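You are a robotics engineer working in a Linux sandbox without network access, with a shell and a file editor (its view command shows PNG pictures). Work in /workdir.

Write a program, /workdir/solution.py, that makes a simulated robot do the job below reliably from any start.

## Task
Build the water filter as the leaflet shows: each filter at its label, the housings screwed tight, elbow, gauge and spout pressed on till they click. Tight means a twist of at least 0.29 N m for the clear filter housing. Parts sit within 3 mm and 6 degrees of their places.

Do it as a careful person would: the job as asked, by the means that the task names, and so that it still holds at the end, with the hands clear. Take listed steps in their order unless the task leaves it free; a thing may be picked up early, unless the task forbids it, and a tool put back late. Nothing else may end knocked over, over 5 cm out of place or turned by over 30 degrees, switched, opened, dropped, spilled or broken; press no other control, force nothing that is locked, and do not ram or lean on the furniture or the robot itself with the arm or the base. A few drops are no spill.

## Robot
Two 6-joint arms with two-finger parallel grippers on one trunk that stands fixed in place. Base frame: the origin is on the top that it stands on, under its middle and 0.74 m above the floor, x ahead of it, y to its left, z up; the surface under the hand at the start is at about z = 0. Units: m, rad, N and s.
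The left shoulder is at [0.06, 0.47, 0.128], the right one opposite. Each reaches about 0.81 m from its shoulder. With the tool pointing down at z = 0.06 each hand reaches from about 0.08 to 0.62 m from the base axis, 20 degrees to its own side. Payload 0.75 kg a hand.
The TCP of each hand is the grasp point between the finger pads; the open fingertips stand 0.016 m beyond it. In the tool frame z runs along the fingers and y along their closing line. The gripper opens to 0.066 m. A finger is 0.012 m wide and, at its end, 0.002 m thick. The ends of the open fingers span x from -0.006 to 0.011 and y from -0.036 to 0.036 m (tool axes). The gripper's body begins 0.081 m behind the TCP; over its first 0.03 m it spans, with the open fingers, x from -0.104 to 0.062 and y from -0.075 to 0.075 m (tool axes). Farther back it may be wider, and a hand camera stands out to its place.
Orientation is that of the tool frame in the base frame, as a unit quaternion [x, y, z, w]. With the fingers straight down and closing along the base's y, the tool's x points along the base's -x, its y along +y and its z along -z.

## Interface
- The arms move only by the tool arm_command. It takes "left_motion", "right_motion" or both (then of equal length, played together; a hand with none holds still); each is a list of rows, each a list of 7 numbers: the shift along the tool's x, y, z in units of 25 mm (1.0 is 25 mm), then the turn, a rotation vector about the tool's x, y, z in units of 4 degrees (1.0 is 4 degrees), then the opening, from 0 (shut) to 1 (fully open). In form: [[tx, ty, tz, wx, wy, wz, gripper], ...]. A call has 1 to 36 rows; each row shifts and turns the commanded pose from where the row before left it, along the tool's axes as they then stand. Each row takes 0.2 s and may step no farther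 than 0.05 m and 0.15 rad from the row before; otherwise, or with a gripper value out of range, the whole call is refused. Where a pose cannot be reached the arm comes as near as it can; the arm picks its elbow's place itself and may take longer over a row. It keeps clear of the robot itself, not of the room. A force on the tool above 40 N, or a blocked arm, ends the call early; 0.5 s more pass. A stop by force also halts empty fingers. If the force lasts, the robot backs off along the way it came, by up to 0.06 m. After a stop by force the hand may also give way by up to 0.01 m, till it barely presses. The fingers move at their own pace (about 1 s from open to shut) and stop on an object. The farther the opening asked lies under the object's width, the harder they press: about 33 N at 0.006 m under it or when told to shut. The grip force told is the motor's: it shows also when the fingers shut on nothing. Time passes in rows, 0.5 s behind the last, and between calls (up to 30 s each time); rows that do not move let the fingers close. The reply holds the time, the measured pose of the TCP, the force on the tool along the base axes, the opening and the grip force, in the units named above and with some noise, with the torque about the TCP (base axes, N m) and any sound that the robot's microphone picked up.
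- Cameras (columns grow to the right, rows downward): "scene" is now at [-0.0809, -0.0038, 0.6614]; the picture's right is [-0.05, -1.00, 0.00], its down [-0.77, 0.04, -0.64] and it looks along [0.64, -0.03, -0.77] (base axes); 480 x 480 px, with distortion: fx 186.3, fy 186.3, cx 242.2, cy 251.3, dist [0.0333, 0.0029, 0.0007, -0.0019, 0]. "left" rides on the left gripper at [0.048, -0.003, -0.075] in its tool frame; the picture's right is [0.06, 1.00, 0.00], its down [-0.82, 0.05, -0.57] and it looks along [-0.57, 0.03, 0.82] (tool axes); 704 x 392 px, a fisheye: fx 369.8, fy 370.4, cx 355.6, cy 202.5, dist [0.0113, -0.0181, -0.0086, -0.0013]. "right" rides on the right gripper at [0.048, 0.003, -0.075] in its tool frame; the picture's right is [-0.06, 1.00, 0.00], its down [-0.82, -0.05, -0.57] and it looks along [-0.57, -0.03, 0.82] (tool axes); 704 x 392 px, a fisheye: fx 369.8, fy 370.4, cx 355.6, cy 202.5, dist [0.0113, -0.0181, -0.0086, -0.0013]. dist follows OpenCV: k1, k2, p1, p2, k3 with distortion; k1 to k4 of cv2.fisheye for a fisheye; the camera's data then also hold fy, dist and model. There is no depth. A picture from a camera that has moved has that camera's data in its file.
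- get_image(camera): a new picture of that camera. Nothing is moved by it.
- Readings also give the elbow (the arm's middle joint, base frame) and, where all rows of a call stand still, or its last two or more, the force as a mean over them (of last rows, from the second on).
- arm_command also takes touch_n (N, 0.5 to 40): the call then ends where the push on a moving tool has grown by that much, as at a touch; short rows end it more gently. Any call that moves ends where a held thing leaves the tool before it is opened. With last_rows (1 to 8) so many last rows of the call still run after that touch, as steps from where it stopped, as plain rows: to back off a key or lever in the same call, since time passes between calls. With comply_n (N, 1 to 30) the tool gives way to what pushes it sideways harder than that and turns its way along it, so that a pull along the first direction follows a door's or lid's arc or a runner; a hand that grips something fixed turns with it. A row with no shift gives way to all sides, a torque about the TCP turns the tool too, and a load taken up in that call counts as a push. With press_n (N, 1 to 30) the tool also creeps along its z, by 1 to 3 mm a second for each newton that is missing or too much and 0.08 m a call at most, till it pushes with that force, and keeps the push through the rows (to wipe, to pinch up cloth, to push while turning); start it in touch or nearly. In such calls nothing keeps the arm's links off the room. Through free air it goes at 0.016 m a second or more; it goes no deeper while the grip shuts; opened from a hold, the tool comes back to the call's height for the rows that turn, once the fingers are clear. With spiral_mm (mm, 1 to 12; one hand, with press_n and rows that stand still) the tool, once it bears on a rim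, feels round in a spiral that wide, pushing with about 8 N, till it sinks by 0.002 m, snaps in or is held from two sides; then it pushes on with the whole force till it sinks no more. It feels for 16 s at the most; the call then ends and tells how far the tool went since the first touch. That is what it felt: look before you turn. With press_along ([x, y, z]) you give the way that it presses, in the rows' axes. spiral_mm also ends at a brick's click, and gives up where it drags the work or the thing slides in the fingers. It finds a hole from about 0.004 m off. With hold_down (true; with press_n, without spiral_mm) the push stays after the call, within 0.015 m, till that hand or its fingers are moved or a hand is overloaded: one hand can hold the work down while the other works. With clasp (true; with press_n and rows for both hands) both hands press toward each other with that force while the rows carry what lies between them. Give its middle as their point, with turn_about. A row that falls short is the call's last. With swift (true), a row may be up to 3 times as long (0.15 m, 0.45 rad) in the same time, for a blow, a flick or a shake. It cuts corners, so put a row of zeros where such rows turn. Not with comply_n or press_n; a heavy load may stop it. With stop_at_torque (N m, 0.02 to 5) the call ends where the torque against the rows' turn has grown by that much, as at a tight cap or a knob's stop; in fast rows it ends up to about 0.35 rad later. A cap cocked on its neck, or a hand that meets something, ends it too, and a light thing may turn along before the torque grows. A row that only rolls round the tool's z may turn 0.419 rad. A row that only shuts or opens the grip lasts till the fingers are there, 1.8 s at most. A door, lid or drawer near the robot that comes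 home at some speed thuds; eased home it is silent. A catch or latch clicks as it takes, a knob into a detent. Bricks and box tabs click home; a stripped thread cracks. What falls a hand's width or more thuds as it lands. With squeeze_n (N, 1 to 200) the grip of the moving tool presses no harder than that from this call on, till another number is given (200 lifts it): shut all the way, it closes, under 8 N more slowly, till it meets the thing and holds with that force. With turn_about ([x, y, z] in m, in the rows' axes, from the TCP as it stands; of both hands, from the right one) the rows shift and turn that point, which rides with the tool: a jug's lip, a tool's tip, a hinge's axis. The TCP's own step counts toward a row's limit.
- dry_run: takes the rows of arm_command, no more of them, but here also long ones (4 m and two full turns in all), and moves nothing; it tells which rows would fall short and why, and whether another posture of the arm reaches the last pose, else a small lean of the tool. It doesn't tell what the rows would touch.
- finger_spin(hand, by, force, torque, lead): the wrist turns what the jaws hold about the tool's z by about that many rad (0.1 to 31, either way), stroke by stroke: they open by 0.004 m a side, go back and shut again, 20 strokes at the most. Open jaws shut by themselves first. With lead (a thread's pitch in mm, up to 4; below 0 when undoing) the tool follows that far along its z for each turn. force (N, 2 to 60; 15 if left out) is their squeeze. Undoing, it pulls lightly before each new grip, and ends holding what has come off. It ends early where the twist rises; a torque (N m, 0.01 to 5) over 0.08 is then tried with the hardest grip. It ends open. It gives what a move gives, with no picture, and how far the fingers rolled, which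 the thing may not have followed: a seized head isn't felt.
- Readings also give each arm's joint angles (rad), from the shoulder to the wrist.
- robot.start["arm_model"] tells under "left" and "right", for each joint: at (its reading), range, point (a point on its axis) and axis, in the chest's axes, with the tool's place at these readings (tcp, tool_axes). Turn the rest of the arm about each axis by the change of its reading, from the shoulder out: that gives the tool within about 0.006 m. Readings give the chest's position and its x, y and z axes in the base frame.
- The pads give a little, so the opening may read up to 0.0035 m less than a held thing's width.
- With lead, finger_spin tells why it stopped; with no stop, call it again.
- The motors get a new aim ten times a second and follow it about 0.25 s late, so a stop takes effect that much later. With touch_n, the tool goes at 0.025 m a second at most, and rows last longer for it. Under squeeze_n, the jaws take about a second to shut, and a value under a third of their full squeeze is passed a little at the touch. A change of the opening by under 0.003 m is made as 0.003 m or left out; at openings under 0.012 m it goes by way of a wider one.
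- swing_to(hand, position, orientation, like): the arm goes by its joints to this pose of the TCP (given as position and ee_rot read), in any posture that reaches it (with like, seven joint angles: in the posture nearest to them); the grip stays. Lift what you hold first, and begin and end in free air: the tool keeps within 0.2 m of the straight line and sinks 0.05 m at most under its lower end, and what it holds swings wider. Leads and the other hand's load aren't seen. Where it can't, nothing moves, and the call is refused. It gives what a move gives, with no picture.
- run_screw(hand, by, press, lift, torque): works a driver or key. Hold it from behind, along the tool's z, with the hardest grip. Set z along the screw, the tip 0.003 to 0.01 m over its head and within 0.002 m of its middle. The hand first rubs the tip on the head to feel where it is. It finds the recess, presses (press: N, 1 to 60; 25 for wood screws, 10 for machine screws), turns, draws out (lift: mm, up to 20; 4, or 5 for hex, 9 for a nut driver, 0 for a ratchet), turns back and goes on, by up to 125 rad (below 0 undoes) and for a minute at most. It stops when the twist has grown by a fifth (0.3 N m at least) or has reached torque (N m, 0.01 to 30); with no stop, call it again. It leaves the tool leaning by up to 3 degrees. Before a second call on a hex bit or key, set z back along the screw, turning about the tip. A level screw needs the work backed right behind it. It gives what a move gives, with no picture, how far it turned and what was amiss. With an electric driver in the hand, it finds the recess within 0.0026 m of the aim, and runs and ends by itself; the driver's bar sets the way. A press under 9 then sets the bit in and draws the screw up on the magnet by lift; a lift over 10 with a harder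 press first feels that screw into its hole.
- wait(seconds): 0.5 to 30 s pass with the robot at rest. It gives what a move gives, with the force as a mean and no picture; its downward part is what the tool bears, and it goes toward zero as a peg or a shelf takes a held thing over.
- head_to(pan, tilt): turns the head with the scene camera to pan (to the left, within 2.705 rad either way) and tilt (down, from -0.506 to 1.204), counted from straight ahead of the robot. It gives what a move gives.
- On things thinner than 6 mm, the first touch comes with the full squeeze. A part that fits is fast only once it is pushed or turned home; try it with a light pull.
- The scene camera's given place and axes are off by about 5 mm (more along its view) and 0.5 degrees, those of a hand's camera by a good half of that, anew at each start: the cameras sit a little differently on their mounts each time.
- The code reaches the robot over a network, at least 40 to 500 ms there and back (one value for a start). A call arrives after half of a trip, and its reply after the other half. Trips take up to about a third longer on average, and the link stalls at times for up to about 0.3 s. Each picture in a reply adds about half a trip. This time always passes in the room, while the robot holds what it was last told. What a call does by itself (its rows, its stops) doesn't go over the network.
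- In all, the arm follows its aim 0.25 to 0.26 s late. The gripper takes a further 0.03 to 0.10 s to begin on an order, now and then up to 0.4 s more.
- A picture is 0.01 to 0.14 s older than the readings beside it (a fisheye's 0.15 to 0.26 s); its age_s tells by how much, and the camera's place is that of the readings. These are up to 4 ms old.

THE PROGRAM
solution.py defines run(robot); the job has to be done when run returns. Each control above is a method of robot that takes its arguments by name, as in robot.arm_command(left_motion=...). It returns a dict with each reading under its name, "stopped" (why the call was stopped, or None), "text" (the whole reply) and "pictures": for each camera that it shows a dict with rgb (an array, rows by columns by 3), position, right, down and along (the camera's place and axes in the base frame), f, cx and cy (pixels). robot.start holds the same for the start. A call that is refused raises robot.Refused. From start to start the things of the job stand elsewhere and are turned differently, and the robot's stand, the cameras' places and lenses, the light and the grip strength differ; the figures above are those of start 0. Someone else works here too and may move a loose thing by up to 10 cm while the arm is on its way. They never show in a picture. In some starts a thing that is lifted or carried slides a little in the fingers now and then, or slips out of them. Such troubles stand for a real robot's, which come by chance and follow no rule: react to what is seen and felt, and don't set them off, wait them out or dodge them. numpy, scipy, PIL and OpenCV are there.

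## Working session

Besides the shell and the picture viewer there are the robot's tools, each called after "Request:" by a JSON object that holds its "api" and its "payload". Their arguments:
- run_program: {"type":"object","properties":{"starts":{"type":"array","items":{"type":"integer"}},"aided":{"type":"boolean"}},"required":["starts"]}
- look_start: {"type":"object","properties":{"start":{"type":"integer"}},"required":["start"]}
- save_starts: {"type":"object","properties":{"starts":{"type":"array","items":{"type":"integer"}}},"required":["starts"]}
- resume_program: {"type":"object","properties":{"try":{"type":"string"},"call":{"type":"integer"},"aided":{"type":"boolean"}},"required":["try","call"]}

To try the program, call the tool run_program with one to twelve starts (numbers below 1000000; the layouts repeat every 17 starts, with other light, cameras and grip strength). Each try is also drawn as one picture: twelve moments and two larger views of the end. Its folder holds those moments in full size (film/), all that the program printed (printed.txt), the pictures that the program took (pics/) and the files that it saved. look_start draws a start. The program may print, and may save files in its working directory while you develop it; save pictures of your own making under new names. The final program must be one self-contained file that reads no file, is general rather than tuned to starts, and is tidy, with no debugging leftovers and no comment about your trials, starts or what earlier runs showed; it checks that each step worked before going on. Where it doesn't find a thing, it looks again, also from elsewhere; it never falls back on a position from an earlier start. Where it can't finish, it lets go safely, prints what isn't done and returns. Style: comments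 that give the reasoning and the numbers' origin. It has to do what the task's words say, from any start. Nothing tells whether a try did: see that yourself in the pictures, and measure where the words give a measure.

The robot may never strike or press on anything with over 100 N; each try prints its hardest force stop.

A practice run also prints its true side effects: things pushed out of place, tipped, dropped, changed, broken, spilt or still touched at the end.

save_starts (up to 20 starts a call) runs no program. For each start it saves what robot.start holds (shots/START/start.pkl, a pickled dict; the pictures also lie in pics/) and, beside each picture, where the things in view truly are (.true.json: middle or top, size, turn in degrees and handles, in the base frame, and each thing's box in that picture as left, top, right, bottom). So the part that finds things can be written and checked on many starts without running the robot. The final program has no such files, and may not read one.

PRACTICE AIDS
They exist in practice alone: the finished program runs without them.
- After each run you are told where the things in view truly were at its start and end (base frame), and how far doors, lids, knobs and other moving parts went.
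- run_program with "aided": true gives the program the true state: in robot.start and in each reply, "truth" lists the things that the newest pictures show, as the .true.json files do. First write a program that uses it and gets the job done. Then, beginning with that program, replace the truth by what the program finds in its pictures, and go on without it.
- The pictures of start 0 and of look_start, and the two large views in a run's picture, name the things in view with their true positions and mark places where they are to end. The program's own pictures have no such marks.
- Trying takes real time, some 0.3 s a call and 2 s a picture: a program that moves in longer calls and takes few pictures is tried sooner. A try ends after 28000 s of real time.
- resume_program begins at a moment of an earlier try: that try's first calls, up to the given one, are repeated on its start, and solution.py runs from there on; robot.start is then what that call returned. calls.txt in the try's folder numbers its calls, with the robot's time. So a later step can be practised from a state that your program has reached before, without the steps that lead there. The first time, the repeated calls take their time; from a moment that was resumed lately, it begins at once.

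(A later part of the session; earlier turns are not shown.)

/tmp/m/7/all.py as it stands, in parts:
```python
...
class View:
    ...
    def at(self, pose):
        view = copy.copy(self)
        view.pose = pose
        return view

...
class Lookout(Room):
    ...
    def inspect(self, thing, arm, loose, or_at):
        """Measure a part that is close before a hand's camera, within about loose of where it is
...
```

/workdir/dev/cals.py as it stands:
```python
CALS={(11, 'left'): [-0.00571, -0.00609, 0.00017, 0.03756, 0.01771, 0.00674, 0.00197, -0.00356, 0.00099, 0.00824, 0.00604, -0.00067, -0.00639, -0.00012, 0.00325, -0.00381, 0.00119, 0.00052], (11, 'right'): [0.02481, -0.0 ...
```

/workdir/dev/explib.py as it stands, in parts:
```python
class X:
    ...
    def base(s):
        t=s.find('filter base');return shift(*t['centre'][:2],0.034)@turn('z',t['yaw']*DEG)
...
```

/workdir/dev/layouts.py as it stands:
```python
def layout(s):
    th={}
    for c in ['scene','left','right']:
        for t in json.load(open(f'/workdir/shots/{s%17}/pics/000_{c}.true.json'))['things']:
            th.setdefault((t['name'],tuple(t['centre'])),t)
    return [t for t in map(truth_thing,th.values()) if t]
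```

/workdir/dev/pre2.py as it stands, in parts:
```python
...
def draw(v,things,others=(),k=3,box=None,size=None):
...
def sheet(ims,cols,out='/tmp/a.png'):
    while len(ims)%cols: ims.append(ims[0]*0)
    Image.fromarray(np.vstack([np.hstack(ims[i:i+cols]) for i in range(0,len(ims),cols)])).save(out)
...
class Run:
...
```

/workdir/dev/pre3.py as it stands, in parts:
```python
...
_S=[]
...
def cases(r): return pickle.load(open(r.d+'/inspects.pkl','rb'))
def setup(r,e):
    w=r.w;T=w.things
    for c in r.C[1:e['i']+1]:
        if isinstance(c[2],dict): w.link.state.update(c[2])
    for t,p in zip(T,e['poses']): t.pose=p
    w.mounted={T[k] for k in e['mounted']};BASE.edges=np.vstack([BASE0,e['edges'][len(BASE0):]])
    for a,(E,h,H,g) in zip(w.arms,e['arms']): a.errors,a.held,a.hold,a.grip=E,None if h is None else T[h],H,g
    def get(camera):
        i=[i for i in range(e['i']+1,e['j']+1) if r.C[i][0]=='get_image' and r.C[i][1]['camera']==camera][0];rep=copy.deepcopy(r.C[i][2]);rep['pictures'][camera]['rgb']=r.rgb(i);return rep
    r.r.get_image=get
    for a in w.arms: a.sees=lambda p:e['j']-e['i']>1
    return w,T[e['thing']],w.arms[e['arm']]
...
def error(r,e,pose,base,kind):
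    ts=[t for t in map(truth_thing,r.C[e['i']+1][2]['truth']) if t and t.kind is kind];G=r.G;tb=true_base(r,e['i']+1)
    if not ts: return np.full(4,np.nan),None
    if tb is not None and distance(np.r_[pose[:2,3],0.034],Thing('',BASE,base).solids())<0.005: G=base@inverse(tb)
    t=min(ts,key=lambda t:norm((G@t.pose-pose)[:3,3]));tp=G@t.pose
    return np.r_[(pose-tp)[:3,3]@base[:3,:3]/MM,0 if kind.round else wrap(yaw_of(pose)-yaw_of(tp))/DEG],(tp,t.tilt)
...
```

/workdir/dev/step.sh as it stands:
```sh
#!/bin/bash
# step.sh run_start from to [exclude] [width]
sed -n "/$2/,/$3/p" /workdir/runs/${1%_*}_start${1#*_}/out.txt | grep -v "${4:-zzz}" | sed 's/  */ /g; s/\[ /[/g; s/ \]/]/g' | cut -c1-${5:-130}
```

```bash
cd /workdir && dev/step.sh 021_29 "STEP ring 3 0" "STEP ring 3 1" "register\|face" 150;  dev/step.sh 021_29 "STEP spout 0" "STEP spout 1" "register" 150
```

```text
[113 179s] STEP ring 3 0
[113 179s] plan ring left grip 0 17 turn 16 [4. inf]
[115 182s] inspect 1 ring 0.86 at [420.5 230.1 11.7] lean 0.5 ERR [1.2 -0.8 -0.3]
[118 187s] creep [0.3 0.2 1.8] sup 1.5 bend 1.60 [10.7 2.6]
[119 188s] creep [-0.4 0. -0.5] sup 0.8 bend 1.60 [9.4 -0.5]
[120 189s] gripped gap 4.5 32.8 [-1.3 1.7 2.7]
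[125 198s] inspect 2 onbase ring 0.80 at [90.7 -1.6 96.8] lean 1.0 ERR [-0.1 -1. 0.8] tilt 1
[125 198s] creep [-0.1 1.7 24.8] sup 1.8 bend 1.21 [10.7 5.]
[126 200s] creep [0.8 -1.3 -0.3] sup 2.5 bend 1.24 [11.3 4.9]
[127 201s] creep [0.1 0.4 -0.5] sup -1.4 bend 1.24 [1.4 4.6]
[129 201s] inspect 2 onbase ring 0.94 at [90.1 -0.3 71.2] lean 0.1 ERR [-0.2 -0.6 0.2]
[129 201s] station 72 miss [-0. 0.3 -0.8]
[129 201s] creep [-0. 0.3 8.2] sup -1.4 bend 1.24 [1.4 4.6]
[130 203s] creep [0.1 -0.2 3.7] sup 2.2 bend 1.24 [9.9 5.]
[131 204s] creep [1. -0.3 -1.6] sup 2.3 bend 1.25 [10.2 2.7]
[132 204s] creep [0.2 1.7 -1.3] sup -0.6 bend 1.25 [-1.8 -5.]
[132 204s] creep [0.2 1.7 4.7] sup -0.6 bend 1.25 [-1.8 -5.]
[133 206s] creep [0.3 -1.1 -0.5] sup 0.9 bend 1.25 [5.6 5.]
[134 206s] creep [0.2 -0.4 -1.3] sup 0.7 bend 1.26 [-12.2 5.]
[136 206s] inspect 2 onbase ring 0.86 at [89.6 0.1 55.5] lean 0.4 ERR [-0.4 -1.1 0.5]
[136 206s] station 57 miss [0.3 -0.3 -1.5]
[136 206s] creep [0.3 -0.3 -1.5] sup 0.7 bend 1.26 [-12.2 5.]
[137 208s] creep [-0.1 0.3 -2.1] sup 0.4 bend 1.26 [-12.2 3.4]
[138 209s] creep [-0. 1. -2.2] sup -0.5 bend 1.26 [-12.2 3.5]
[139 210s] creep [-0.4 2.4 -0.2] sup 0.1 bend 1.27 [-7.6 -3.4]
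[144 214s] inspect 2 onbase ring 0.86 at [90.6 -0.4 44.8] lean 22.1 ERR [-1.1 -0.2 0.8] tilt 22
[144 214s] check ring [0.6 -0.4 10.8] lean 22.1
[144 214s] reach over ring right 0 3
[148 220s] inspect 2 onbase ring 0.86 at [90.4 -0.1 44.5] lean 21.7 ERR [-1.3 0.1 0.5] tilt 22
[150 224s] creep [0.9 -0.2 5.6] sup 1.8 bend 0.88 [13.5 5.]
[151 226s] creep [0.3 -1.9 -3.3] sup 0.0 bend 0.89 [8.8 2.5]
[152 226s] creep [0.7 -0.7 -3.] sup -2.4 bend 0.89 [-13.6 -5.]
[153 227s] creep [0.1 0.5 -0.2] sup -2.6 bend 0.88 [-13.6 0.9]
[153 227s] creep [0.1 0.5 18.3] sup -2.6 bend 0.88 [-13.6 0.9]
[154 229s] creep [1.3 1.2 9.5] sup 1.3 bend 0.91 [13.6 1.2]
[155 230s] creep [0.7 1.1 2.3] sup 4.3 bend 0.92 [13.6 5.]
[156 231s] creep [0.8 1. 2.3] sup 9.0 bend 0.92 [13.6 5.]
[157 232s] ease [196.9 35.4 68.1] sup -0.8
[158 233s] creep [-1.4 2.4 -4.] sup 2.4 bend 0.92 [-0.7 3.9]
[159 234s] creep [-2.8 1.8 -1.5] sup -3.5 bend 0.91 [-13.6 -4.4]
[160 235s] creep [-2.8 1.4 -1.] sup -4.1 bend 0.91 [-13.6 -3.2]
[161 236s] creep [-2.9 1.4 -0.7] sup -4.0 bend 0.91 [-13.6 -2.6]
[162 237s] creep [-3. 0.2 -0.8] sup -1.7 bend 0.91 [-13.6 5.]
[163 238s] creep [-2.9 0.2 -0.7] sup -2.7 bend 0.91 [-13.6 5.]
[164 238s] creep [-2.3 0.4 -0.7] sup -1.4 bend 0.91 [-13.6 4.8]
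[165 239s] creep [-1.9 0.3 -0.5] sup -1.3 bend 0.91 [-13.6 4.1]
[166 240s] creep [-1. 0.4 -0.2] sup -2.3 bend 0.91 [-13.6 5.]
[167 241s] creep [-2.1 1.6 22.2] sup -1.4 bend 0.91 [-13.7 6.1]
[168 242s] creep [-1.3 0.6 17.9] sup 5.9 bend 0.92 [13.6 5.]
[169 243s] creep [-1.1 0.8 17.9] sup 8.2 bend 0.93 [13.6 5.]
[170 244s] creep [-1.1 1. 18.] sup 16.5 bend 0.93 [13.6 4.]
[171 246s] ease [195.5 36.4 68.4] sup 7.3
[172 246s] ease [195.8 36.7 68.5] sup 3.3
[177 250s] inspect 2 onbase ring 0.88 at [88.7 0.4 45.] lean 21.9 ERR [0.3 -0.1 0.] tilt 23
[177 250s] check ring [-1.3 0.4 11.] lean 21.9
[177 250s] reach over ring left 0 6
[181 257s] inspect 2 onbase ring 0.83 at [88.5 0.4 45.5] lean 23.2 ERR [0.1 -0.1 0.5] tilt 23
[183 261s] creep [2.1 0.3 2.1] sup 2.3 bend 1.19 [3.6 5.]
[184 262s] creep [2.3 1.2 -3.6] sup 0.4 bend 1.21 [-12.3 5.]
[185 263s] creep [-1.1 1. -3.3] sup -2.9 bend 1.21 [-12.3 -5.]
[186 264s] creep [-0.9 -0.6 0.4] sup -0.8 bend 1.20 [-12.3 -0.2]
[187 265s] creep [-0.2 -0.5 1.2] sup 1.3 bend 1.21 [-9.2 4.]
[187 265s] creep [-0.2 -0.5 19.7] sup 1.3 bend 1.21 [-9.2 4.]
[188 266s] creep [0.2 -0.8 10.3] sup 1.5 bend 1.22 [12.3 4.9]
[189 267s] creep [0.1 -0.4 0.9] sup 5.6 bend 1.23 [11. 5.]
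[190 269s] creep [4. 0.2 -5.] sup 1.2 bend 1.23 [12. 5.8]
[191 270s] creep [3.9 0.1 -2.8] sup -2.6 bend 1.23 [-12.3 -5.]
[192 271s] creep [3.9 0.6 -1.9] sup -4.4 bend 1.23 [-12.3 -5.]
[193 272s] creep [3.9 0.5 -0.6] sup -5.2 bend 1.23 [-12.3 -5.]
[194 273s] creep [3.9 0.7 -0.1] sup -4.4 bend 1.23 [-12.3 -4.3]
[195 274s] creep [3.7 0.9 1.7] sup -5.6 bend 1.22 [-12.3 5.]
[196 275s] creep [1.9 0.7 1.2] sup -2.5 bend 1.22 [-12.3 5.]
[197 276s] creep [1.2 1.3 -0.4] sup -3.8 bend 1.23 [-12.1 3.]
[198 277s] creep [1.3 1.3 0.3] sup -4.0 bend 1.23 [-7.2 -5.]
[199 278s] creep [1.3 1.2 0.3] sup -2.8 bend 1.23 [12.3 -5.]
[200 278s] creep [1.3 0.9 0.3] sup -0.9 bend 1.23 [12.3 -5.]
[201 279s] creep [1.3 0.7 0.2] sup 0.4 bend 1.23 [12.3 -5.]
[202 280s] creep [1.1 1. 0.2] sup -2.6 bend 1.23 [12.3 -5.]
[203 281s] creep [2.5 0. 22.6] sup -4.0 bend 1.22 [10.5 -0.7]
[204 282s] creep [1.8 0.8 18.7] sup 3.2 bend 1.23 [12.3 5.]
[205 283s] creep [1.6 0.9 16.1] sup 5.5 bend 1.24 [12.3 5.]
[206 284s] creep [1.6 0.5 15.7] sup 17.2 bend 1.24 [12.3 5.]
[207 285s] ease [199.7 20.3 68.2] sup 6.4
[208 286s] ease [199.5 19.9 68.3] sup 4.5
[209 287s] ease [199.1 19.2 68.6] sup 3.6
[214 291s] inspect 2 onbase ring 0.42 at [93.4 -9. 42.1] lean 3.5 ERR [-29.9 -27.2 -67.9] tilt 15
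[217 294s] inspect 2 onbase ring 0.37 at [89. -0.7 33.] lean 2.0 ERR [-33.4 -18.6 -78.] tilt 14
[220 297s] inspect 2 onbase ring 0.53 at [87.6 -1.4 34.4] lean 3.6 ERR [-34.8 -19.2 -78.6] tilt 14
[220 297s] TROUBLE the ring isn't where it should be
[220 297s] STEP ring 3 1
[251 370s] STEP spout 0
[251 370s] plan spout right grip 6 -2 turn 0 [inf 4.1]
[253 374s] inspect 1 spout 0.71 at [446.8 -419.8 2.7] lean 2.5 yaw 91.6 ERR [-0.6 -3.7 -1.6] 1.7 tilt 3
[256 378s] creep [-0.2 0.5 0.9] sup 1.7 bend 1.89 [8.5 -0.4]
[257 379s] gripped gap 7.8 33.0 [-2.1 1.2 0.8]
[259 382s] face left [320. 44. 1.] cost 0.7
[263 392s] neck 56
[263 392s] inspect 2 onbase spout 0.69 at [168.5 3.7 81.8] lean 2.2 yaw -1.4 ERR [-2.6 -1.8 0.1] 0.6 tilt 2
[263 392s] creep [-0. -3.9 29.8] sup 0.0 bend 1.34 [8.3 5.]
[264 395s] creep [-0.2 -0.7 -0.9] sup 0.7 bend 1.42 [11.1 3.5]
[265 396s] creep [-0.2 0.2 -1.5] sup -0.8 bend 1.42 [7.1 -3.9]
[266 397s] creep [-0.4 1.1 -1.] sup -3.7 bend 1.42 [-11.1 -5.]
[267 398s] creep [-0.4 1.2 -0.8] sup -3.9 bend 1.42 [-11.1 -5.]
[268 398s] creep [0.5 -0.3 -1.9] sup -3.4 bend 1.42 [-11.1 -5.]
[269 399s] creep [1.2 -0.1 1.5] sup -3.3 bend 1.42 [-8. -3.]
[270 400s] creep [1.4 0.2 1.6] sup -1.1 bend 1.42 [11.1 -1.5]
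[271 401s] creep [0.5 -0.2 1.6] sup 0.0 bend 1.42 [11.1 3.1]
[273 401s] neck 30
[273 401s] inspect 2 spout 0.59 at [80.1 103.4 50.8] lean 29.2 yaw 164.6 ERR [-39.3 53. -3.3] 5.7 tilt 1
[273 401s] station 52 miss [-44.4 52.1 -0.4]
[273 401s] creep [-44.4 52.1 -0.4] sup 0.0 bend 1.42 [11.1 3.1]
[274 404s] creep [-1.5 -0.2 0.3] sup -1.9 bend 0.99 [11.1 -5.]
[275 404s] creep [0.9 -0.6 -0.6] sup -1.9 bend 0.99 [12.1 -5.]
[276 405s] creep [1. -1.4 -0.1] sup -0.6 bend 0.97 [6.4 5.]
[277 406s] creep [1.4 2.3 -2.1] sup -0.0 bend 0.99 [-12.2 5.]
[278 407s] creep [-0.7 -1. -0.7] sup -4.2 bend 0.98 [-12.2 -4.]
[279 408s] creep [-2.3 -0.4 0.2] sup -2.5 bend 0.98 [-12. 1.1]
[280 409s] creep [-0.4 -0.4 0.6] sup -2.7 bend 0.98 [-9.6 2.1]
[282 409s] neck 46
[282 409s] inspect 2 onbase spout 0.60 at [106.5 36.2 76.3] lean 28.8 yaw 2.8 ERR [-47.5 -14.8 -18.] 0.8 tilt 29
[282 409s] station 52 miss [47.2 -55.7 24.5]
[282 409s] creep [47.2 -55.7 24.5] sup -2.7 bend 0.98 [-9.6 2.1]
[283 412s] creep [4.6 1.8 1.3] sup -3.9 bend 1.34 [-12.1 5.]
[284 412s] creep [-0.3 0.9 1.3] sup -2.0 bend 1.35 [-11.3 5.]
[285 413s] creep [-0.1 -0.8 0.1] sup -2.8 bend 1.35 [-11.2 4.9]
[286 414s] creep [0. -0.7 0.1] sup -1.4 bend 1.35 [-8.9 2.2]
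[287 415s] creep [0.4 0.7 0.3] sup -2.6 bend 1.35 [3.1 -4.3]
[288 416s] creep [-1.2 0.1 0.2] sup -1.6 bend 1.35 [4.6 -1.5]
[289 417s] creep [-2.2 -0.6 -0.1] sup -0.3 bend 1.35 [10.9 -4.6]
[290 418s] creep [0.1 2. 0.2] sup -0.9 bend 1.35 [6.7 -3.]
[291 418s] creep [1.2 1.1 0.1] sup -1.5 bend 1.35 [7.5 -4.8]
[292 419s] creep [0.6 0.2 -0.1] sup 0.2 bend 1.35 [11.2 -5.]
[294 419s] neck 55
[294 419s] inspect 2 onbase spout 0.62 at [167.8 1.4 54.2] lean 1.5 yaw 1.6 ERR [-8.5 1.8 -13.8] 2.6 tilt 1
[294 419s] station 52 miss [1.5 -2.1 2.2]
[294 419s] creep [1.5 -2.1 18.2] sup 0.2 bend 1.35 [11.2 -5.]
[295 421s] creep [2. -3.8 12.3] sup -1.5 bend 1.36 [-5.4 2.2]
[296 422s] creep [-0.4 -1.6 7.9] sup 1.9 bend 1.37 [11.2 -0.3]
[297 423s] creep [-0.3 -2.4 1.] sup 0.6 bend 1.37 [5.6 5.]
[299 423s] neck 39
[299 423s] inspect 2 onbase spout 0.49 at [171. 0.7 40.1] lean 3.0 yaw 1.1 ERR [-8.9 1.5 -9.5] 3.1 tilt 2
[300 425s] press 6 [-1. 0.2 -0.3] [-1. -3. 9.4]
[301 427s] press 9 [-1.7 1.1 -0.4] [-1.4 -2.8 12.5]
[302 428s] press 12 [-2.2 1.3 -0.4] [-0.4 -0.6 16.4]
[303 429s] press 15 [-4.2 1.5 -1.1] [-1.3 -1.6 17.8]
[304 430s] press 18 [-5.8 2.1 -1.2] [-1.1 -1.6 19.9]
[305 432s] press 21 [-7.5 2.6 -8.4] [-1.2 3.3 19.5]
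[306 433s] press 24 [-8.6 1.6 -21.3] [-1.4 3.3 20.]
[312 438s] neck 24
[312 438s] inspect 2 onbase spout 0.00 at [175.8 -2.6 30.6] lean 23.3 yaw 3.2 ERR [-43.9 -39.8 15.5] -69.8 tilt 94
[312 438s] face left [300. 44. 1.] cost 0.9
[315 441s] neck 56
[315 441s] inspect 2 onbase spout 0.41 at [166.4 -2.2 32.7] lean 5.1 yaw 8.2 ERR [-52.1 -36.9 18.6] -64.8 tilt 94
[315 441s] face left [200. 44. 1.] cost 1.1
[318 446s] neck 41
[318 446s] inspect 2 onbase spout 0.39 at [170.5 3.3 36.4] lean 12.1 yaw 135.4 ERR [-48. -31.3 22.3] 62.4 tilt 94
[318 446s] TROUBLE the spout isn't where it should be
[318 446s] STEP spout 1
```

```bash
cd /workdir; export OMP_NUM_THREADS=1 OPENBLAS_NUM_THREADS=1; cat dev/v1.py; (for s in 19 24 25 26 27 15 33 21 29 31; do echo $s; done | xargs -P2 -I{} python3 dev/replay.py 021 {} 2>&1 | tail -12)
```

```text
exec(open('/workdir/dev/pre2.py').read())
r=Run(sys.argv[1],int(sys.argv[2]));ids=[int(a) for a in sys.argv[3:]]
print([(i,r.C[i][1]['camera'][0]) for i in r.pics if min(abs(i-j) for j in ids)<6])
ims=[]
for i in ids:
    i=max(p for p in r.pics if p<=i);im=np.ascontiguousarray(r.rgb(i)[::-1,::-1,:3]);cv2.putText(im,'%d %s'%(i,r.C[i][1]['camera']),(5,20),0,0.6,(255,255,0),2);ims.append(im)
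sheet(ims,2)
021 19 27 247 247
021 24 45 405 405
021 25 22 207 207
021 26 34 301 301
021 27 26 251 251
021 15 29 268 268
021 33 29 265 265
021 21 30 341 341
021 29 36 349 349
021 31 27 308 308
```

```bash
cd /workdir && for s in 25 27 26; do echo == $s; dev/step.sh 021_$s "STEP spout 0" "END" "register\|creep\|ease" 150; done
```

```text
== 25
[137 198s] STEP spout 0
[137 198s] plan spout right grip 0 1 turn 4 RELAY [350. 0. 200.] [inf inf inf 8.1 inf 8.]
[139 205s] inspect 1 spout 0.67 at [424.8 -338.4 -0.5] lean 3.4 yaw 88.0 ERR [-1.7 0.4 -4.8] 0.1 tilt 3
[144 211s] gripped gap 8.0 32.9 [-0.3 -2.3 7.4]
[146 213s] plan spout right grip 0 1 turn 7 RELAY [350. 0. 200.] [inf inf inf 9.7 inf 9.6]
[147 218s] plan spout left grip 3 -11 turn 0 [3.1 inf]
[149 224s] inspect 1 spout 0.68 at [348.8 -3.9 205.7] lean 2.9 yaw 112.6 ERR [6.9 -5.6 -1.] 7.7 tilt 2
[161 235s] gripped gap 8.0 32.9 [-1.2 3. 0.4]
[164 239s] face right [80. 32. 1.6] cost 5.1
[168 246s] neck 62
[168 246s] inspect 2 onbase spout 0.78 at [178.2 0.7 76.8] lean 1.2 yaw -7.6 ERR [2.5 -1.1 -1.2] 0.4 tilt 1
[175 252s] neck 69
[175 252s] inspect 2 onbase spout 0.76 at [169.6 1.6 52.] lean 1.2 yaw -0.3 ERR [1.4 1.7 -0.5] -0.3
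[175 252s] station 52 miss [-1.2 1.1 -0.]
[184 258s] neck 57
[184 258s] inspect 2 onbase spout 0.79 at [170.5 -0.7 50.4] lean 0.6 yaw -1.3 ERR [0.8 -2.6 -2.7] -1.3 tilt 1
[184 258s] station 52 miss [0.8 -0.4 -1.6]
[188 270s] >> arm_command {'spiral_mm': 3, 'press_n': 5, 'press_along': [0.8447523197452826, -0.018022114571670703, 0.5348539255454047]} ['the left to
[188 270s] spiral [0.6 -2.7 -10.6] [-0.4 0.1 1.2] sup 1.0
[192 273s] neck 51
[192 273s] inspect 2 onbase spout 0.65 at [171.3 1.5 39.3] lean 1.9 yaw 1.2 ERR [3.3 0.3 0.2] -2.8 tilt 1
[193 274s] press 6 [-0.1 1.7 -3.9] [-1.6 -0.5 3.6]
[194 275s] press 9 [1. 1.5 -4.1] [-2.3 0. 11.4]
[195 276s] press 12 [1.4 1.4 -4.2] [1.2 -0.6 16.1]
[196 278s] press 15 [1.5 1.5 -4.3] [-2.5 0.5 19.9]
[197 279s] press 18 [2.3 2.5 -6.7] [-2.4 0.5 20.]
[198 280s] press 21 [3.6 2.8 -11.3] [0.7 -0.2 20.4]
[199 281s] >> arm_command {} ['heard: snap'] 
[199 281s] press 24 [1.4 1.7 -18.5] [-1.6 0.4 23.9]
[205 286s] neck 105
[205 286s] inspect 2 onbase spout 0.76 at [170.7 0.6 35.1] lean 1.2 yaw 2.7 ERR [0.6 0. 1.6] -1.3
[207 294s] END 0
== 27
[179 299s] STEP spout 0
[179 299s] plan spout right grip 6 -2 turn 0 [inf 3.7]
[181 305s] inspect 1 spout 0.79 at [425.2 -366.9 4.3] lean 2.8 yaw 89.6 ERR [-0.7 -1.8 -0.7] 1.1 tilt 4
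[187 314s] gripped gap 8.0 33.0 [3.4 -0.9 0.9]
[189 318s] face left [320. 44. 1.] cost 0.5
[193 328s] neck 53
[193 328s] inspect 2 onbase spout 0.73 at [170.6 -2.5 80.5] lean 0.7 yaw 2.1 ERR [-2.6 -2.3 -0.6] 4.1 tilt 1
[199 335s] neck 49
[199 335s] inspect 2 onbase spout 0.68 at [169.1 -0.2 51.9] lean 0.4 yaw -1.0 ERR [-3.7 -3.4 -3.2] 4.0 tilt 1
[199 335s] station 52 miss [0.8 -0.6 -0.1]
[208 345s] neck 62
[208 345s] inspect 2 onbase spout 0.78 at [168.3 0.8 35.9] lean 1.9 yaw -3.5 ERR [-3.9 -1.1 -1.2] 0.5 tilt 1
[211 348s] neck 60
[211 348s] inspect 2 onbase spout 0.74 at [167.7 0.2 38.3] lean 1.8 yaw 0.1 ERR [-4.2 -2.5 -0.8] 0.1 tilt 1
[212 351s] press 6 [0.6 0.4 -2.9] [-0.1 0.1 6.7]
[213 352s] press 9 [1.1 1.7 -3.1] [-1.9 -4.4 11.2]
[214 354s] press 12 [1.1 1.8 -3.4] [0.3 -0.5 14.9]
[215 355s] press 15 [-0.1 1.7 -3.7] [-2.5 -3.9 16.2]
[216 357s] press 18 [0.4 1.7 -3.9] [-0.3 -1.3 19.8]
[217 358s] press 21 [0.5 1.6 -9.2] [-0.7 0.1 20.]
[218 360s] press 24 [1.2 0.8 -19.8] [1.1 2.1 21.3]
[224 366s] neck 77
[224 366s] inspect 2 onbase spout 0.80 at [168.5 1. 35.8] lean 5.5 yaw -2.4 ERR [-0.1 -0.3 0.1] -2.4 tilt 5
[224 366s] plan turn spout left grip 0 -8 stroke 2 of 2 [3.7 5.6]
[224 366s] face right [100. 32. 1.] cost 2.8
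[228 374s] neck 85
[228 374s] inspect 2 onbase spout 0.66 at [170.5 0.7 33.] lean 4.8 yaw -0.5 ERR [1.9 -0.6 -2.7] -0.5 tilt 5
[233 382s] gripped gap 8.0 32.9 [-0.6 5.2 2.7]
[237 385s] neck 53
[237 385s] inspect 2 onbase spout 0.71 at [170.8 0.6 32.8] lean 0.4 yaw -1.5 ERR [0.9 -0.3 -2.7] 2.5
[238 388s] press 6 [0. -0.1 -0.2] [-0.3 4. 10.1]
[239 390s] press 9 [0.1 -0.2 -0.3] [-0.6 4. 16.6]
[240 391s] press 12 [0.1 -0.3 -0.4] [-0.4 3.1 18.7]
[241 393s] press 15 [-0. -0.5 -0.5] [-0.7 2.6 21.9]
[242 394s] >> arm_command {} ['heard: snap'] 
[242 394s] press 18 [-0.1 -0.2 -1.3] [-0.5 4.6 26.2]
[248 400s] neck 80
[248 400s] inspect 2 onbase spout 0.65 at [169.9 -0.9 34.9] lean 1.1 yaw -3.9 ERR [-0. -1.7 1.4] 0.1
[248 400s] detour [-0.2 -0.3 0. 0. 0. 0.] 0
[251 416s] END 0
== 26
[201 280s] STEP spout 0
[201 280s] plan spout right grip 6 -2 turn 0 [inf 4.]
[203 285s] inspect 1 spout 0.78 at [397.1 -375.3 2.9] lean 3.1 yaw 95.6 ERR [0.3 -1.6 -1.4] 1.2 tilt 3
[207 291s] gripped gap 7.8 33.3 [0.9 -0.6 3.3]
[209 294s] face left [280. 44. 1.] cost 0.3
[213 304s] neck 49
[213 304s] inspect 2 onbase spout 0.72 at [168.1 -1. 65.9] lean 2.4 yaw 3.0 ERR [-3.8 -5. -4.8] 4.0 tilt 2
[221 311s] neck 52
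[221 311s] inspect 2 onbase spout 0.69 at [168.4 -1. 52.1] lean 0.3 yaw 0.4 ERR [-7.6 -10.6 -7.9] 5.4 tilt 4
[221 311s] station 52 miss [0.5 -1.8 0.1]
[235 323s] neck 50
[235 323s] inspect 2 onbase spout 0.66 at [169.3 -0.3 49.] lean 0.9 yaw -1.1 ERR [-7.6 -10.3 -10.] 3.9 tilt 4
[235 323s] station 52 miss [0.1 -0.8 -3.]
[246 332s] neck 49
[246 332s] inspect 2 onbase spout 0.68 at [169.5 0.1 50.6] lean 0.4 yaw 0.6 ERR [-5.4 -9. -5.8] 4.6 tilt 3
[246 332s] station 52 miss [-0.2 -0.4 -1.4]
[251 336s] neck 51
[251 336s] inspect 2 onbase spout 0.70 at [167.7 -0.5 35.4] lean 0.8 yaw -1.7 ERR [-7.2 -8.2 -6.] 3.3 tilt 3
[254 338s] neck 51
[254 338s] inspect 2 onbase spout 0.73 at [168.5 2.6 35.6] lean 3.6 yaw -4.2 ERR [-6.1 -5.6 -3.8] -1.2 tilt 3
[257 340s] neck 51
[257 340s] inspect 2 onbase spout 0.77 at [170.6 4. 36.3] lean 3.7 yaw -1.9 ERR [-3.5 -3.8 -3.] -2.9 tilt 3
[260 342s] neck 46
[260 342s] inspect 2 onbase spout 0.71 at [170.2 4.3 35.2] lean 3.3 yaw 1.0 ERR [-3.3 -4.6 -3.1] -2.0 tilt 3
[261 344s] press 6 [0.4 -0.5 -1.] [0.9 5. 8.1]
[262 345s] press 9 [0.5 -1. -1.2] [-1.1 -5.8 8.9]
[263 346s] press 12 [0.4 -0.6 -1.6] [0.4 2.3 13.3]
[264 347s] press 15 [0.2 -0.3 -1.9] [-1. -4.2 16.1]
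[265 349s] press 18 [0.2 -0.3 -2.] [-0.4 -0.2 19.8]
[266 350s] press 21 [-0.4 -0.7 -4.3] [-0.2 -0.2 20.4]
[267 351s] press 24 [-0.9 -1.3 -13.3] [1. 4. 22.3]
[268 352s] >> arm_command {} ['heard: snap', 'stopped in row 3 (right hand): the force on the tool passed its limit at 40 N (the readings are from aft
[268 352s] TROUBLE the right arm stopped in row 3 (right hand): the force on the tool passed its limit at 40 N (the readings are from after the stop);
[268 352s] STEP spout 1
[272 358s] plan turn spout left grip 0 -13 stroke 1 of 1 [3.8 inf]
[272 358s] face right [100. 32. 1.] cost 2.3
[276 365s] neck 62
[276 365s] inspect 2 onbase spout 0.65 at [172.4 -0.1 32.1] lean 0.6 yaw 4.0 ERR [2.8 -0.8 -1.4] 1.0
[284 374s] gripped gap 7.8 32.9 [-0.1 0. -0.1]
[287 375s] neck 58
[287 375s] inspect 2 onbase spout 0.63 at [172.5 -0.1 31.9] lean 0.5 yaw 2.4 ERR [2.9 -0.8 -1.6] -0.6
[289 375s] neck 56
[289 375s] inspect 2 onbase spout 0.65 at [172.9 -0.1 31.9] lean 0.4 yaw 2.0 ERR [3.3 -0.8 -1.6] -1.0
[291 375s] neck 58
[291 375s] inspect 2 onbase spout 0.63 at [172.9 -0.1 31.9] lean 0.6 yaw 2.0 ERR [3.3 -0.8 -1.6] -1.0
[293 375s] neck 60
[293 375s] inspect 2 onbase spout 0.67 at [173. -0. 31.8] lean 0.6 yaw 1.9 ERR [3.4 -0.7 -1.7] -1.1
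[299 383s] neck 76
[299 383s] inspect 2 onbase spout 0.76 at [171.3 0.2 35.3] lean 1.3 yaw 1.2 ERR [1.8 -0.4 1.8] -1.8
[301 392s] END 0
```

```bash
cd /workdir && export OMP_NUM_THREADS=1 OPENBLAS_NUM_THREADS=1; cat dev/pre2.py; cat > dev/i7.py <<'E'
# i7.py RUN:START:CALL ... : the pictures of an inspection with the pose that the run found
exec(open('/workdir/dev/pre3.py').read())
ims=[];R={}
for s in sys.argv[1:]:
    n,st,i=s.split(':');r=R.setdefault((n,st),Run(n,int(st)));e=min(cases(r),key=lambda e:abs(e['j']-int(i)));e['mounted']=[k for k in e['mounted'] if k<16];w,t,a=setup(r,e);V=[];f0=fit;P=[]
    def fit(sub,views,*x,**k):
        o=f0(sub,views,*x,**k);V[:]=[v.at(p) for v,p in zip(views,o.cameras)];P[:]=[t.pose];return o
    w.inspect(t,a,e['loose'],e['alt']);fit=f0;t.pose=P[0];print(s,'%.2f'%_S[-1][1],error(r,e,t.pose,w.base.pose,t.kind)[0])
    for v in V: ims.append(draw(v,[t],w.things,1.,(0,0,704,392)) if not os.environ.get('Z') else draw(v,[t],w.things,size=350))
sheet(ims,4 if os.environ.get('Z') else 2)
E
python3 dev/i7.py 021:26:221 021:29:273 021:27:237
```

```text
import sys,pickle,time,json,os
for f in('10_geom','20_shapes','25_vision','30_arm','40_room','50_lookout'): exec(open(f'/workdir/src/{f}.py').read())
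exec(open('/workdir/dev/cals.py').read());exec(open('/workdir/dev/devlib.py').read());exec(open('/workdir/dev/layouts.py').read());_OUT[0]=sys.stdout
from PIL import Image
np.set_printoptions(precision=2, suppress=True, linewidth=200)
class R_: pass
def arms(st):
    r=R_();r.start=pickle.load(open(f'/workdir/shots/{st}/start.pkl','rb'));A={}
    for h in('left','right'):
        A[h]=Arm(Link(r),h)
        if (st,h) in CALS: A[h].errors=np.array(CALS[st,h]);A[h].errors[8]-=0.002
    return A
def view(A,l):
    h=l[1];p=l[2]['pictures'][h]
    if h=='scene': return View(p,camera_pose(p))
    a=A[h];q=a.unchain(camera_pose(p)@inverse(a.mount));T=a.tool_at(q);g=l[3].get(h+'_finger_gap',0.066) if len(l)>3 and isinstance(l[3],dict) else 0.066
    v=View(p,T@a.eye(),[apply(T,finger(s,g)) for s in(1,-1)]);v.tool=T;v.q=q;v.rgb=p['rgb'];return v
def draw(v,things,others=(),k=3,box=None,size=None):
    pts=[]
    for t in things:
        e=visible_edges(t,v,others)
        if len(e)==0: continue
        P,N,sc,off,ok=find_edges(e,t.pose,v,3);pts.append(np.c_[v.project(P),ok&(abs(off)<1.2)])
    pts=np.vstack(pts) if pts else np.array([[352,196,0]])
    if box is None:
        p0=pts if len(things)==1 else v.project(apply(things[0].pose,things[0].kind.edges[:,:3]))
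        c=(p0[:,:2].min(0)+p0[:,:2].max(0))/2;r=max(np.ptp(p0[:,:2],axis=0).max()/2+12,30);box=(c[0]-r,c[1]-r,c[0]+r,c[1]+r);k=(size or 330)/(2*r)
    im=cv2.warpAffine(np.uint8(np.clip((v.colour-12)*(0.75+0.25*v.clear[...,None])+[0,0,30]*(1-v.clear[...,None]),0,255)),np.array([[k,0,-k*box[0]],[0,k,-k*box[1]]]),(int(round(k*(box[2]-box[0]))),int(round(k*(box[3]-box[1])))),flags=cv2.INTER_CUBIC)
    for u in pts: cv2.circle(im,(int((u[0]-box[0])*k*16),int((u[1]-box[1])*k*16)),20,(0,255,0) if u[2] else (255,0,0),-1,cv2.LINE_AA,4)
    return np.ascontiguousarray(im[::-1,::-1] if v.fisheye else im)
def sheet(ims,cols,out='/tmp/a.png'):
    while len(ims)%cols: ims.append(ims[0]*0)
    Image.fromarray(np.vstack([np.hstack(ims[i:i+cols]) for i in range(0,len(ims),cols)])).save(out)
_L={}
def log(n):
    import glob
    if n not in _L: _L[n]=pickle.load(open(glob.glob(f'/workdir/runs/{n}*/log.pkl')[0],'rb'))
    return _L[n]
def truths(l): return [t for t in map(truth_thing,l[2]['truth']) if t]
import glob,re
class Run:
    def __init__(s,n,st):
        s.d=glob.glob(f'/workdir/runs/{n}_start{st}')[0];s.C=pickle.load(open(s.d+'/calls.pkl','rb'));s.st=st;s.text=open(s.d+'/out.txt').read()
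        r=R_();r.start=s.C[0][2];r.Refused=KeyError;s.r=r;s.w=Lookout(r)
        E=re.findall(r'array\(\[(.*?)\]\)',s.text)
        for a,e in zip(s.w.arms,E[-2:]): a.errors=np.array(eval(e))/1000
        s.pics=[i for i,c in enumerate(s.C) if c[0]=='get_image']
        m=re.findall(r'calibrated base +at \[(.*?)\].*yaw (\S+)',s.text)[-1];b=shift(*np.array(m[0].split(),float)/1000)@turn('z',float(m[1])*DEG)
        s.G=b@inverse([t for t in layout(st) if t.kind is BASE][0].pose)
    def rgb(s,i):
        c=s.C[i][1]['camera'];f=sorted((f for f in glob.glob(s.d+'/pics/*.png') if not f.split('/')[-1].startswith('000')),key=lambda f:int(f.split('/')[-1].split('_')[0]))
        return np.array(Image.open(f[s.pics.index(i)]))
    def view(s,i):
        for c in s.C[1:i]:
            if isinstance(c[2],dict): s.w.link.state.update(c[2])
        h=s.C[i][1]['camera'];rep=copy.deepcopy(s.C[i][2]);rep['pictures'][h]['rgb']=s.rgb(i);s.r.get_image=lambda camera:rep
        v=View(rep['pictures'][h],camera_pose(rep['pictures'][h])) if h=='scene' else s.w.look(s.w.arms[h=='right']);v.rgb=rep['pictures'][h]['rgb'];return v
    def truth(s,i=None):
        T=layout(s.st) if i is None else [t for t in map(truth_thing,s.C[i][2]['truth']) if t]
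        for t in T: t.pose=s.G@t.pose
        return TTraceback (most recent call last):
  File "/workdir/dev/i7.py", line 8, in <module>
    w.inspect(t,a,e['loose'],e['alt']);fit=f0;t.pose=P[0];print(s,'%.2f'%_S[-1][1],error(r,e,t.pose,w.base.pose,t.kind)[0])
    ~~~~~~~~~^^^^^^^^^^^^^^^^^^^^^^^^^
  File "<string>", line 315, in inspect
TypeError: setup.<locals>.<lambda>() takes 1 positional argument but 2 were given
```

View /tmp/a.png

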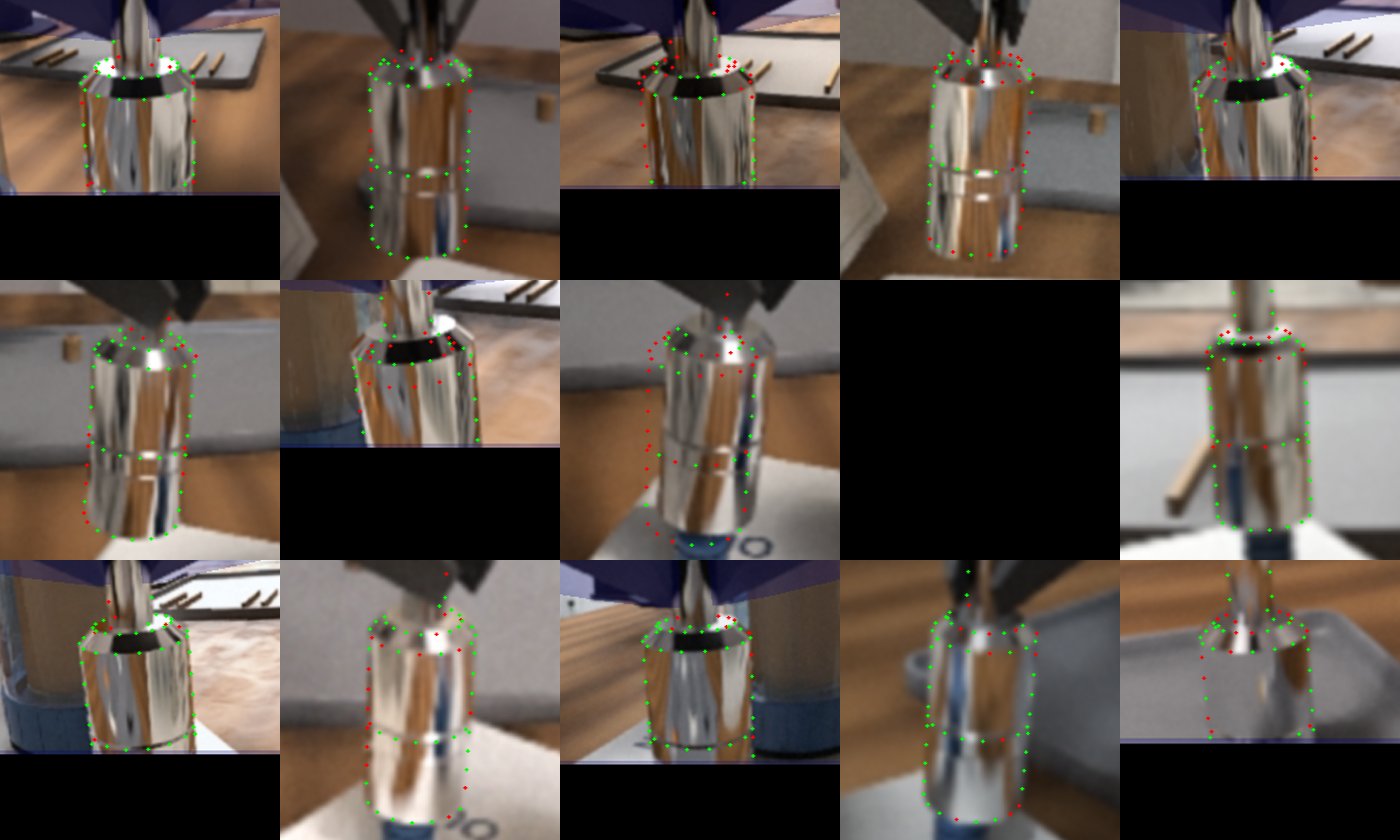

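```bash
cd /workdir && export OMP_NUM_THREADS=1 OPENBLAS_NUM_THREADS=1; sed -i "s/a.sees=lambda p:/a.sees=lambda *p:/; s/w.mounted={T\[k\] for k in e\['mounted'\]}/w.mounted={T[k] for k in e['mounted'] if k<16}/" dev/pre3.py; rm /tmp/a.png; python3 dev/i7.py 021:26:221 021:29:273 021:27:237
```

```text
[-1 0s]     neck 52
021:26:221 0.69 [ -7.6 -10.6  -7.9   5.4]
[-1 0s]     neck 30
021:29:273 0.59 [ 55.1 -36.4  -3.1   5.7]
[-1 0s]     neck 53
021:27:237 0.71 [ 0.9 -0.3 -2.7  2.5]
```

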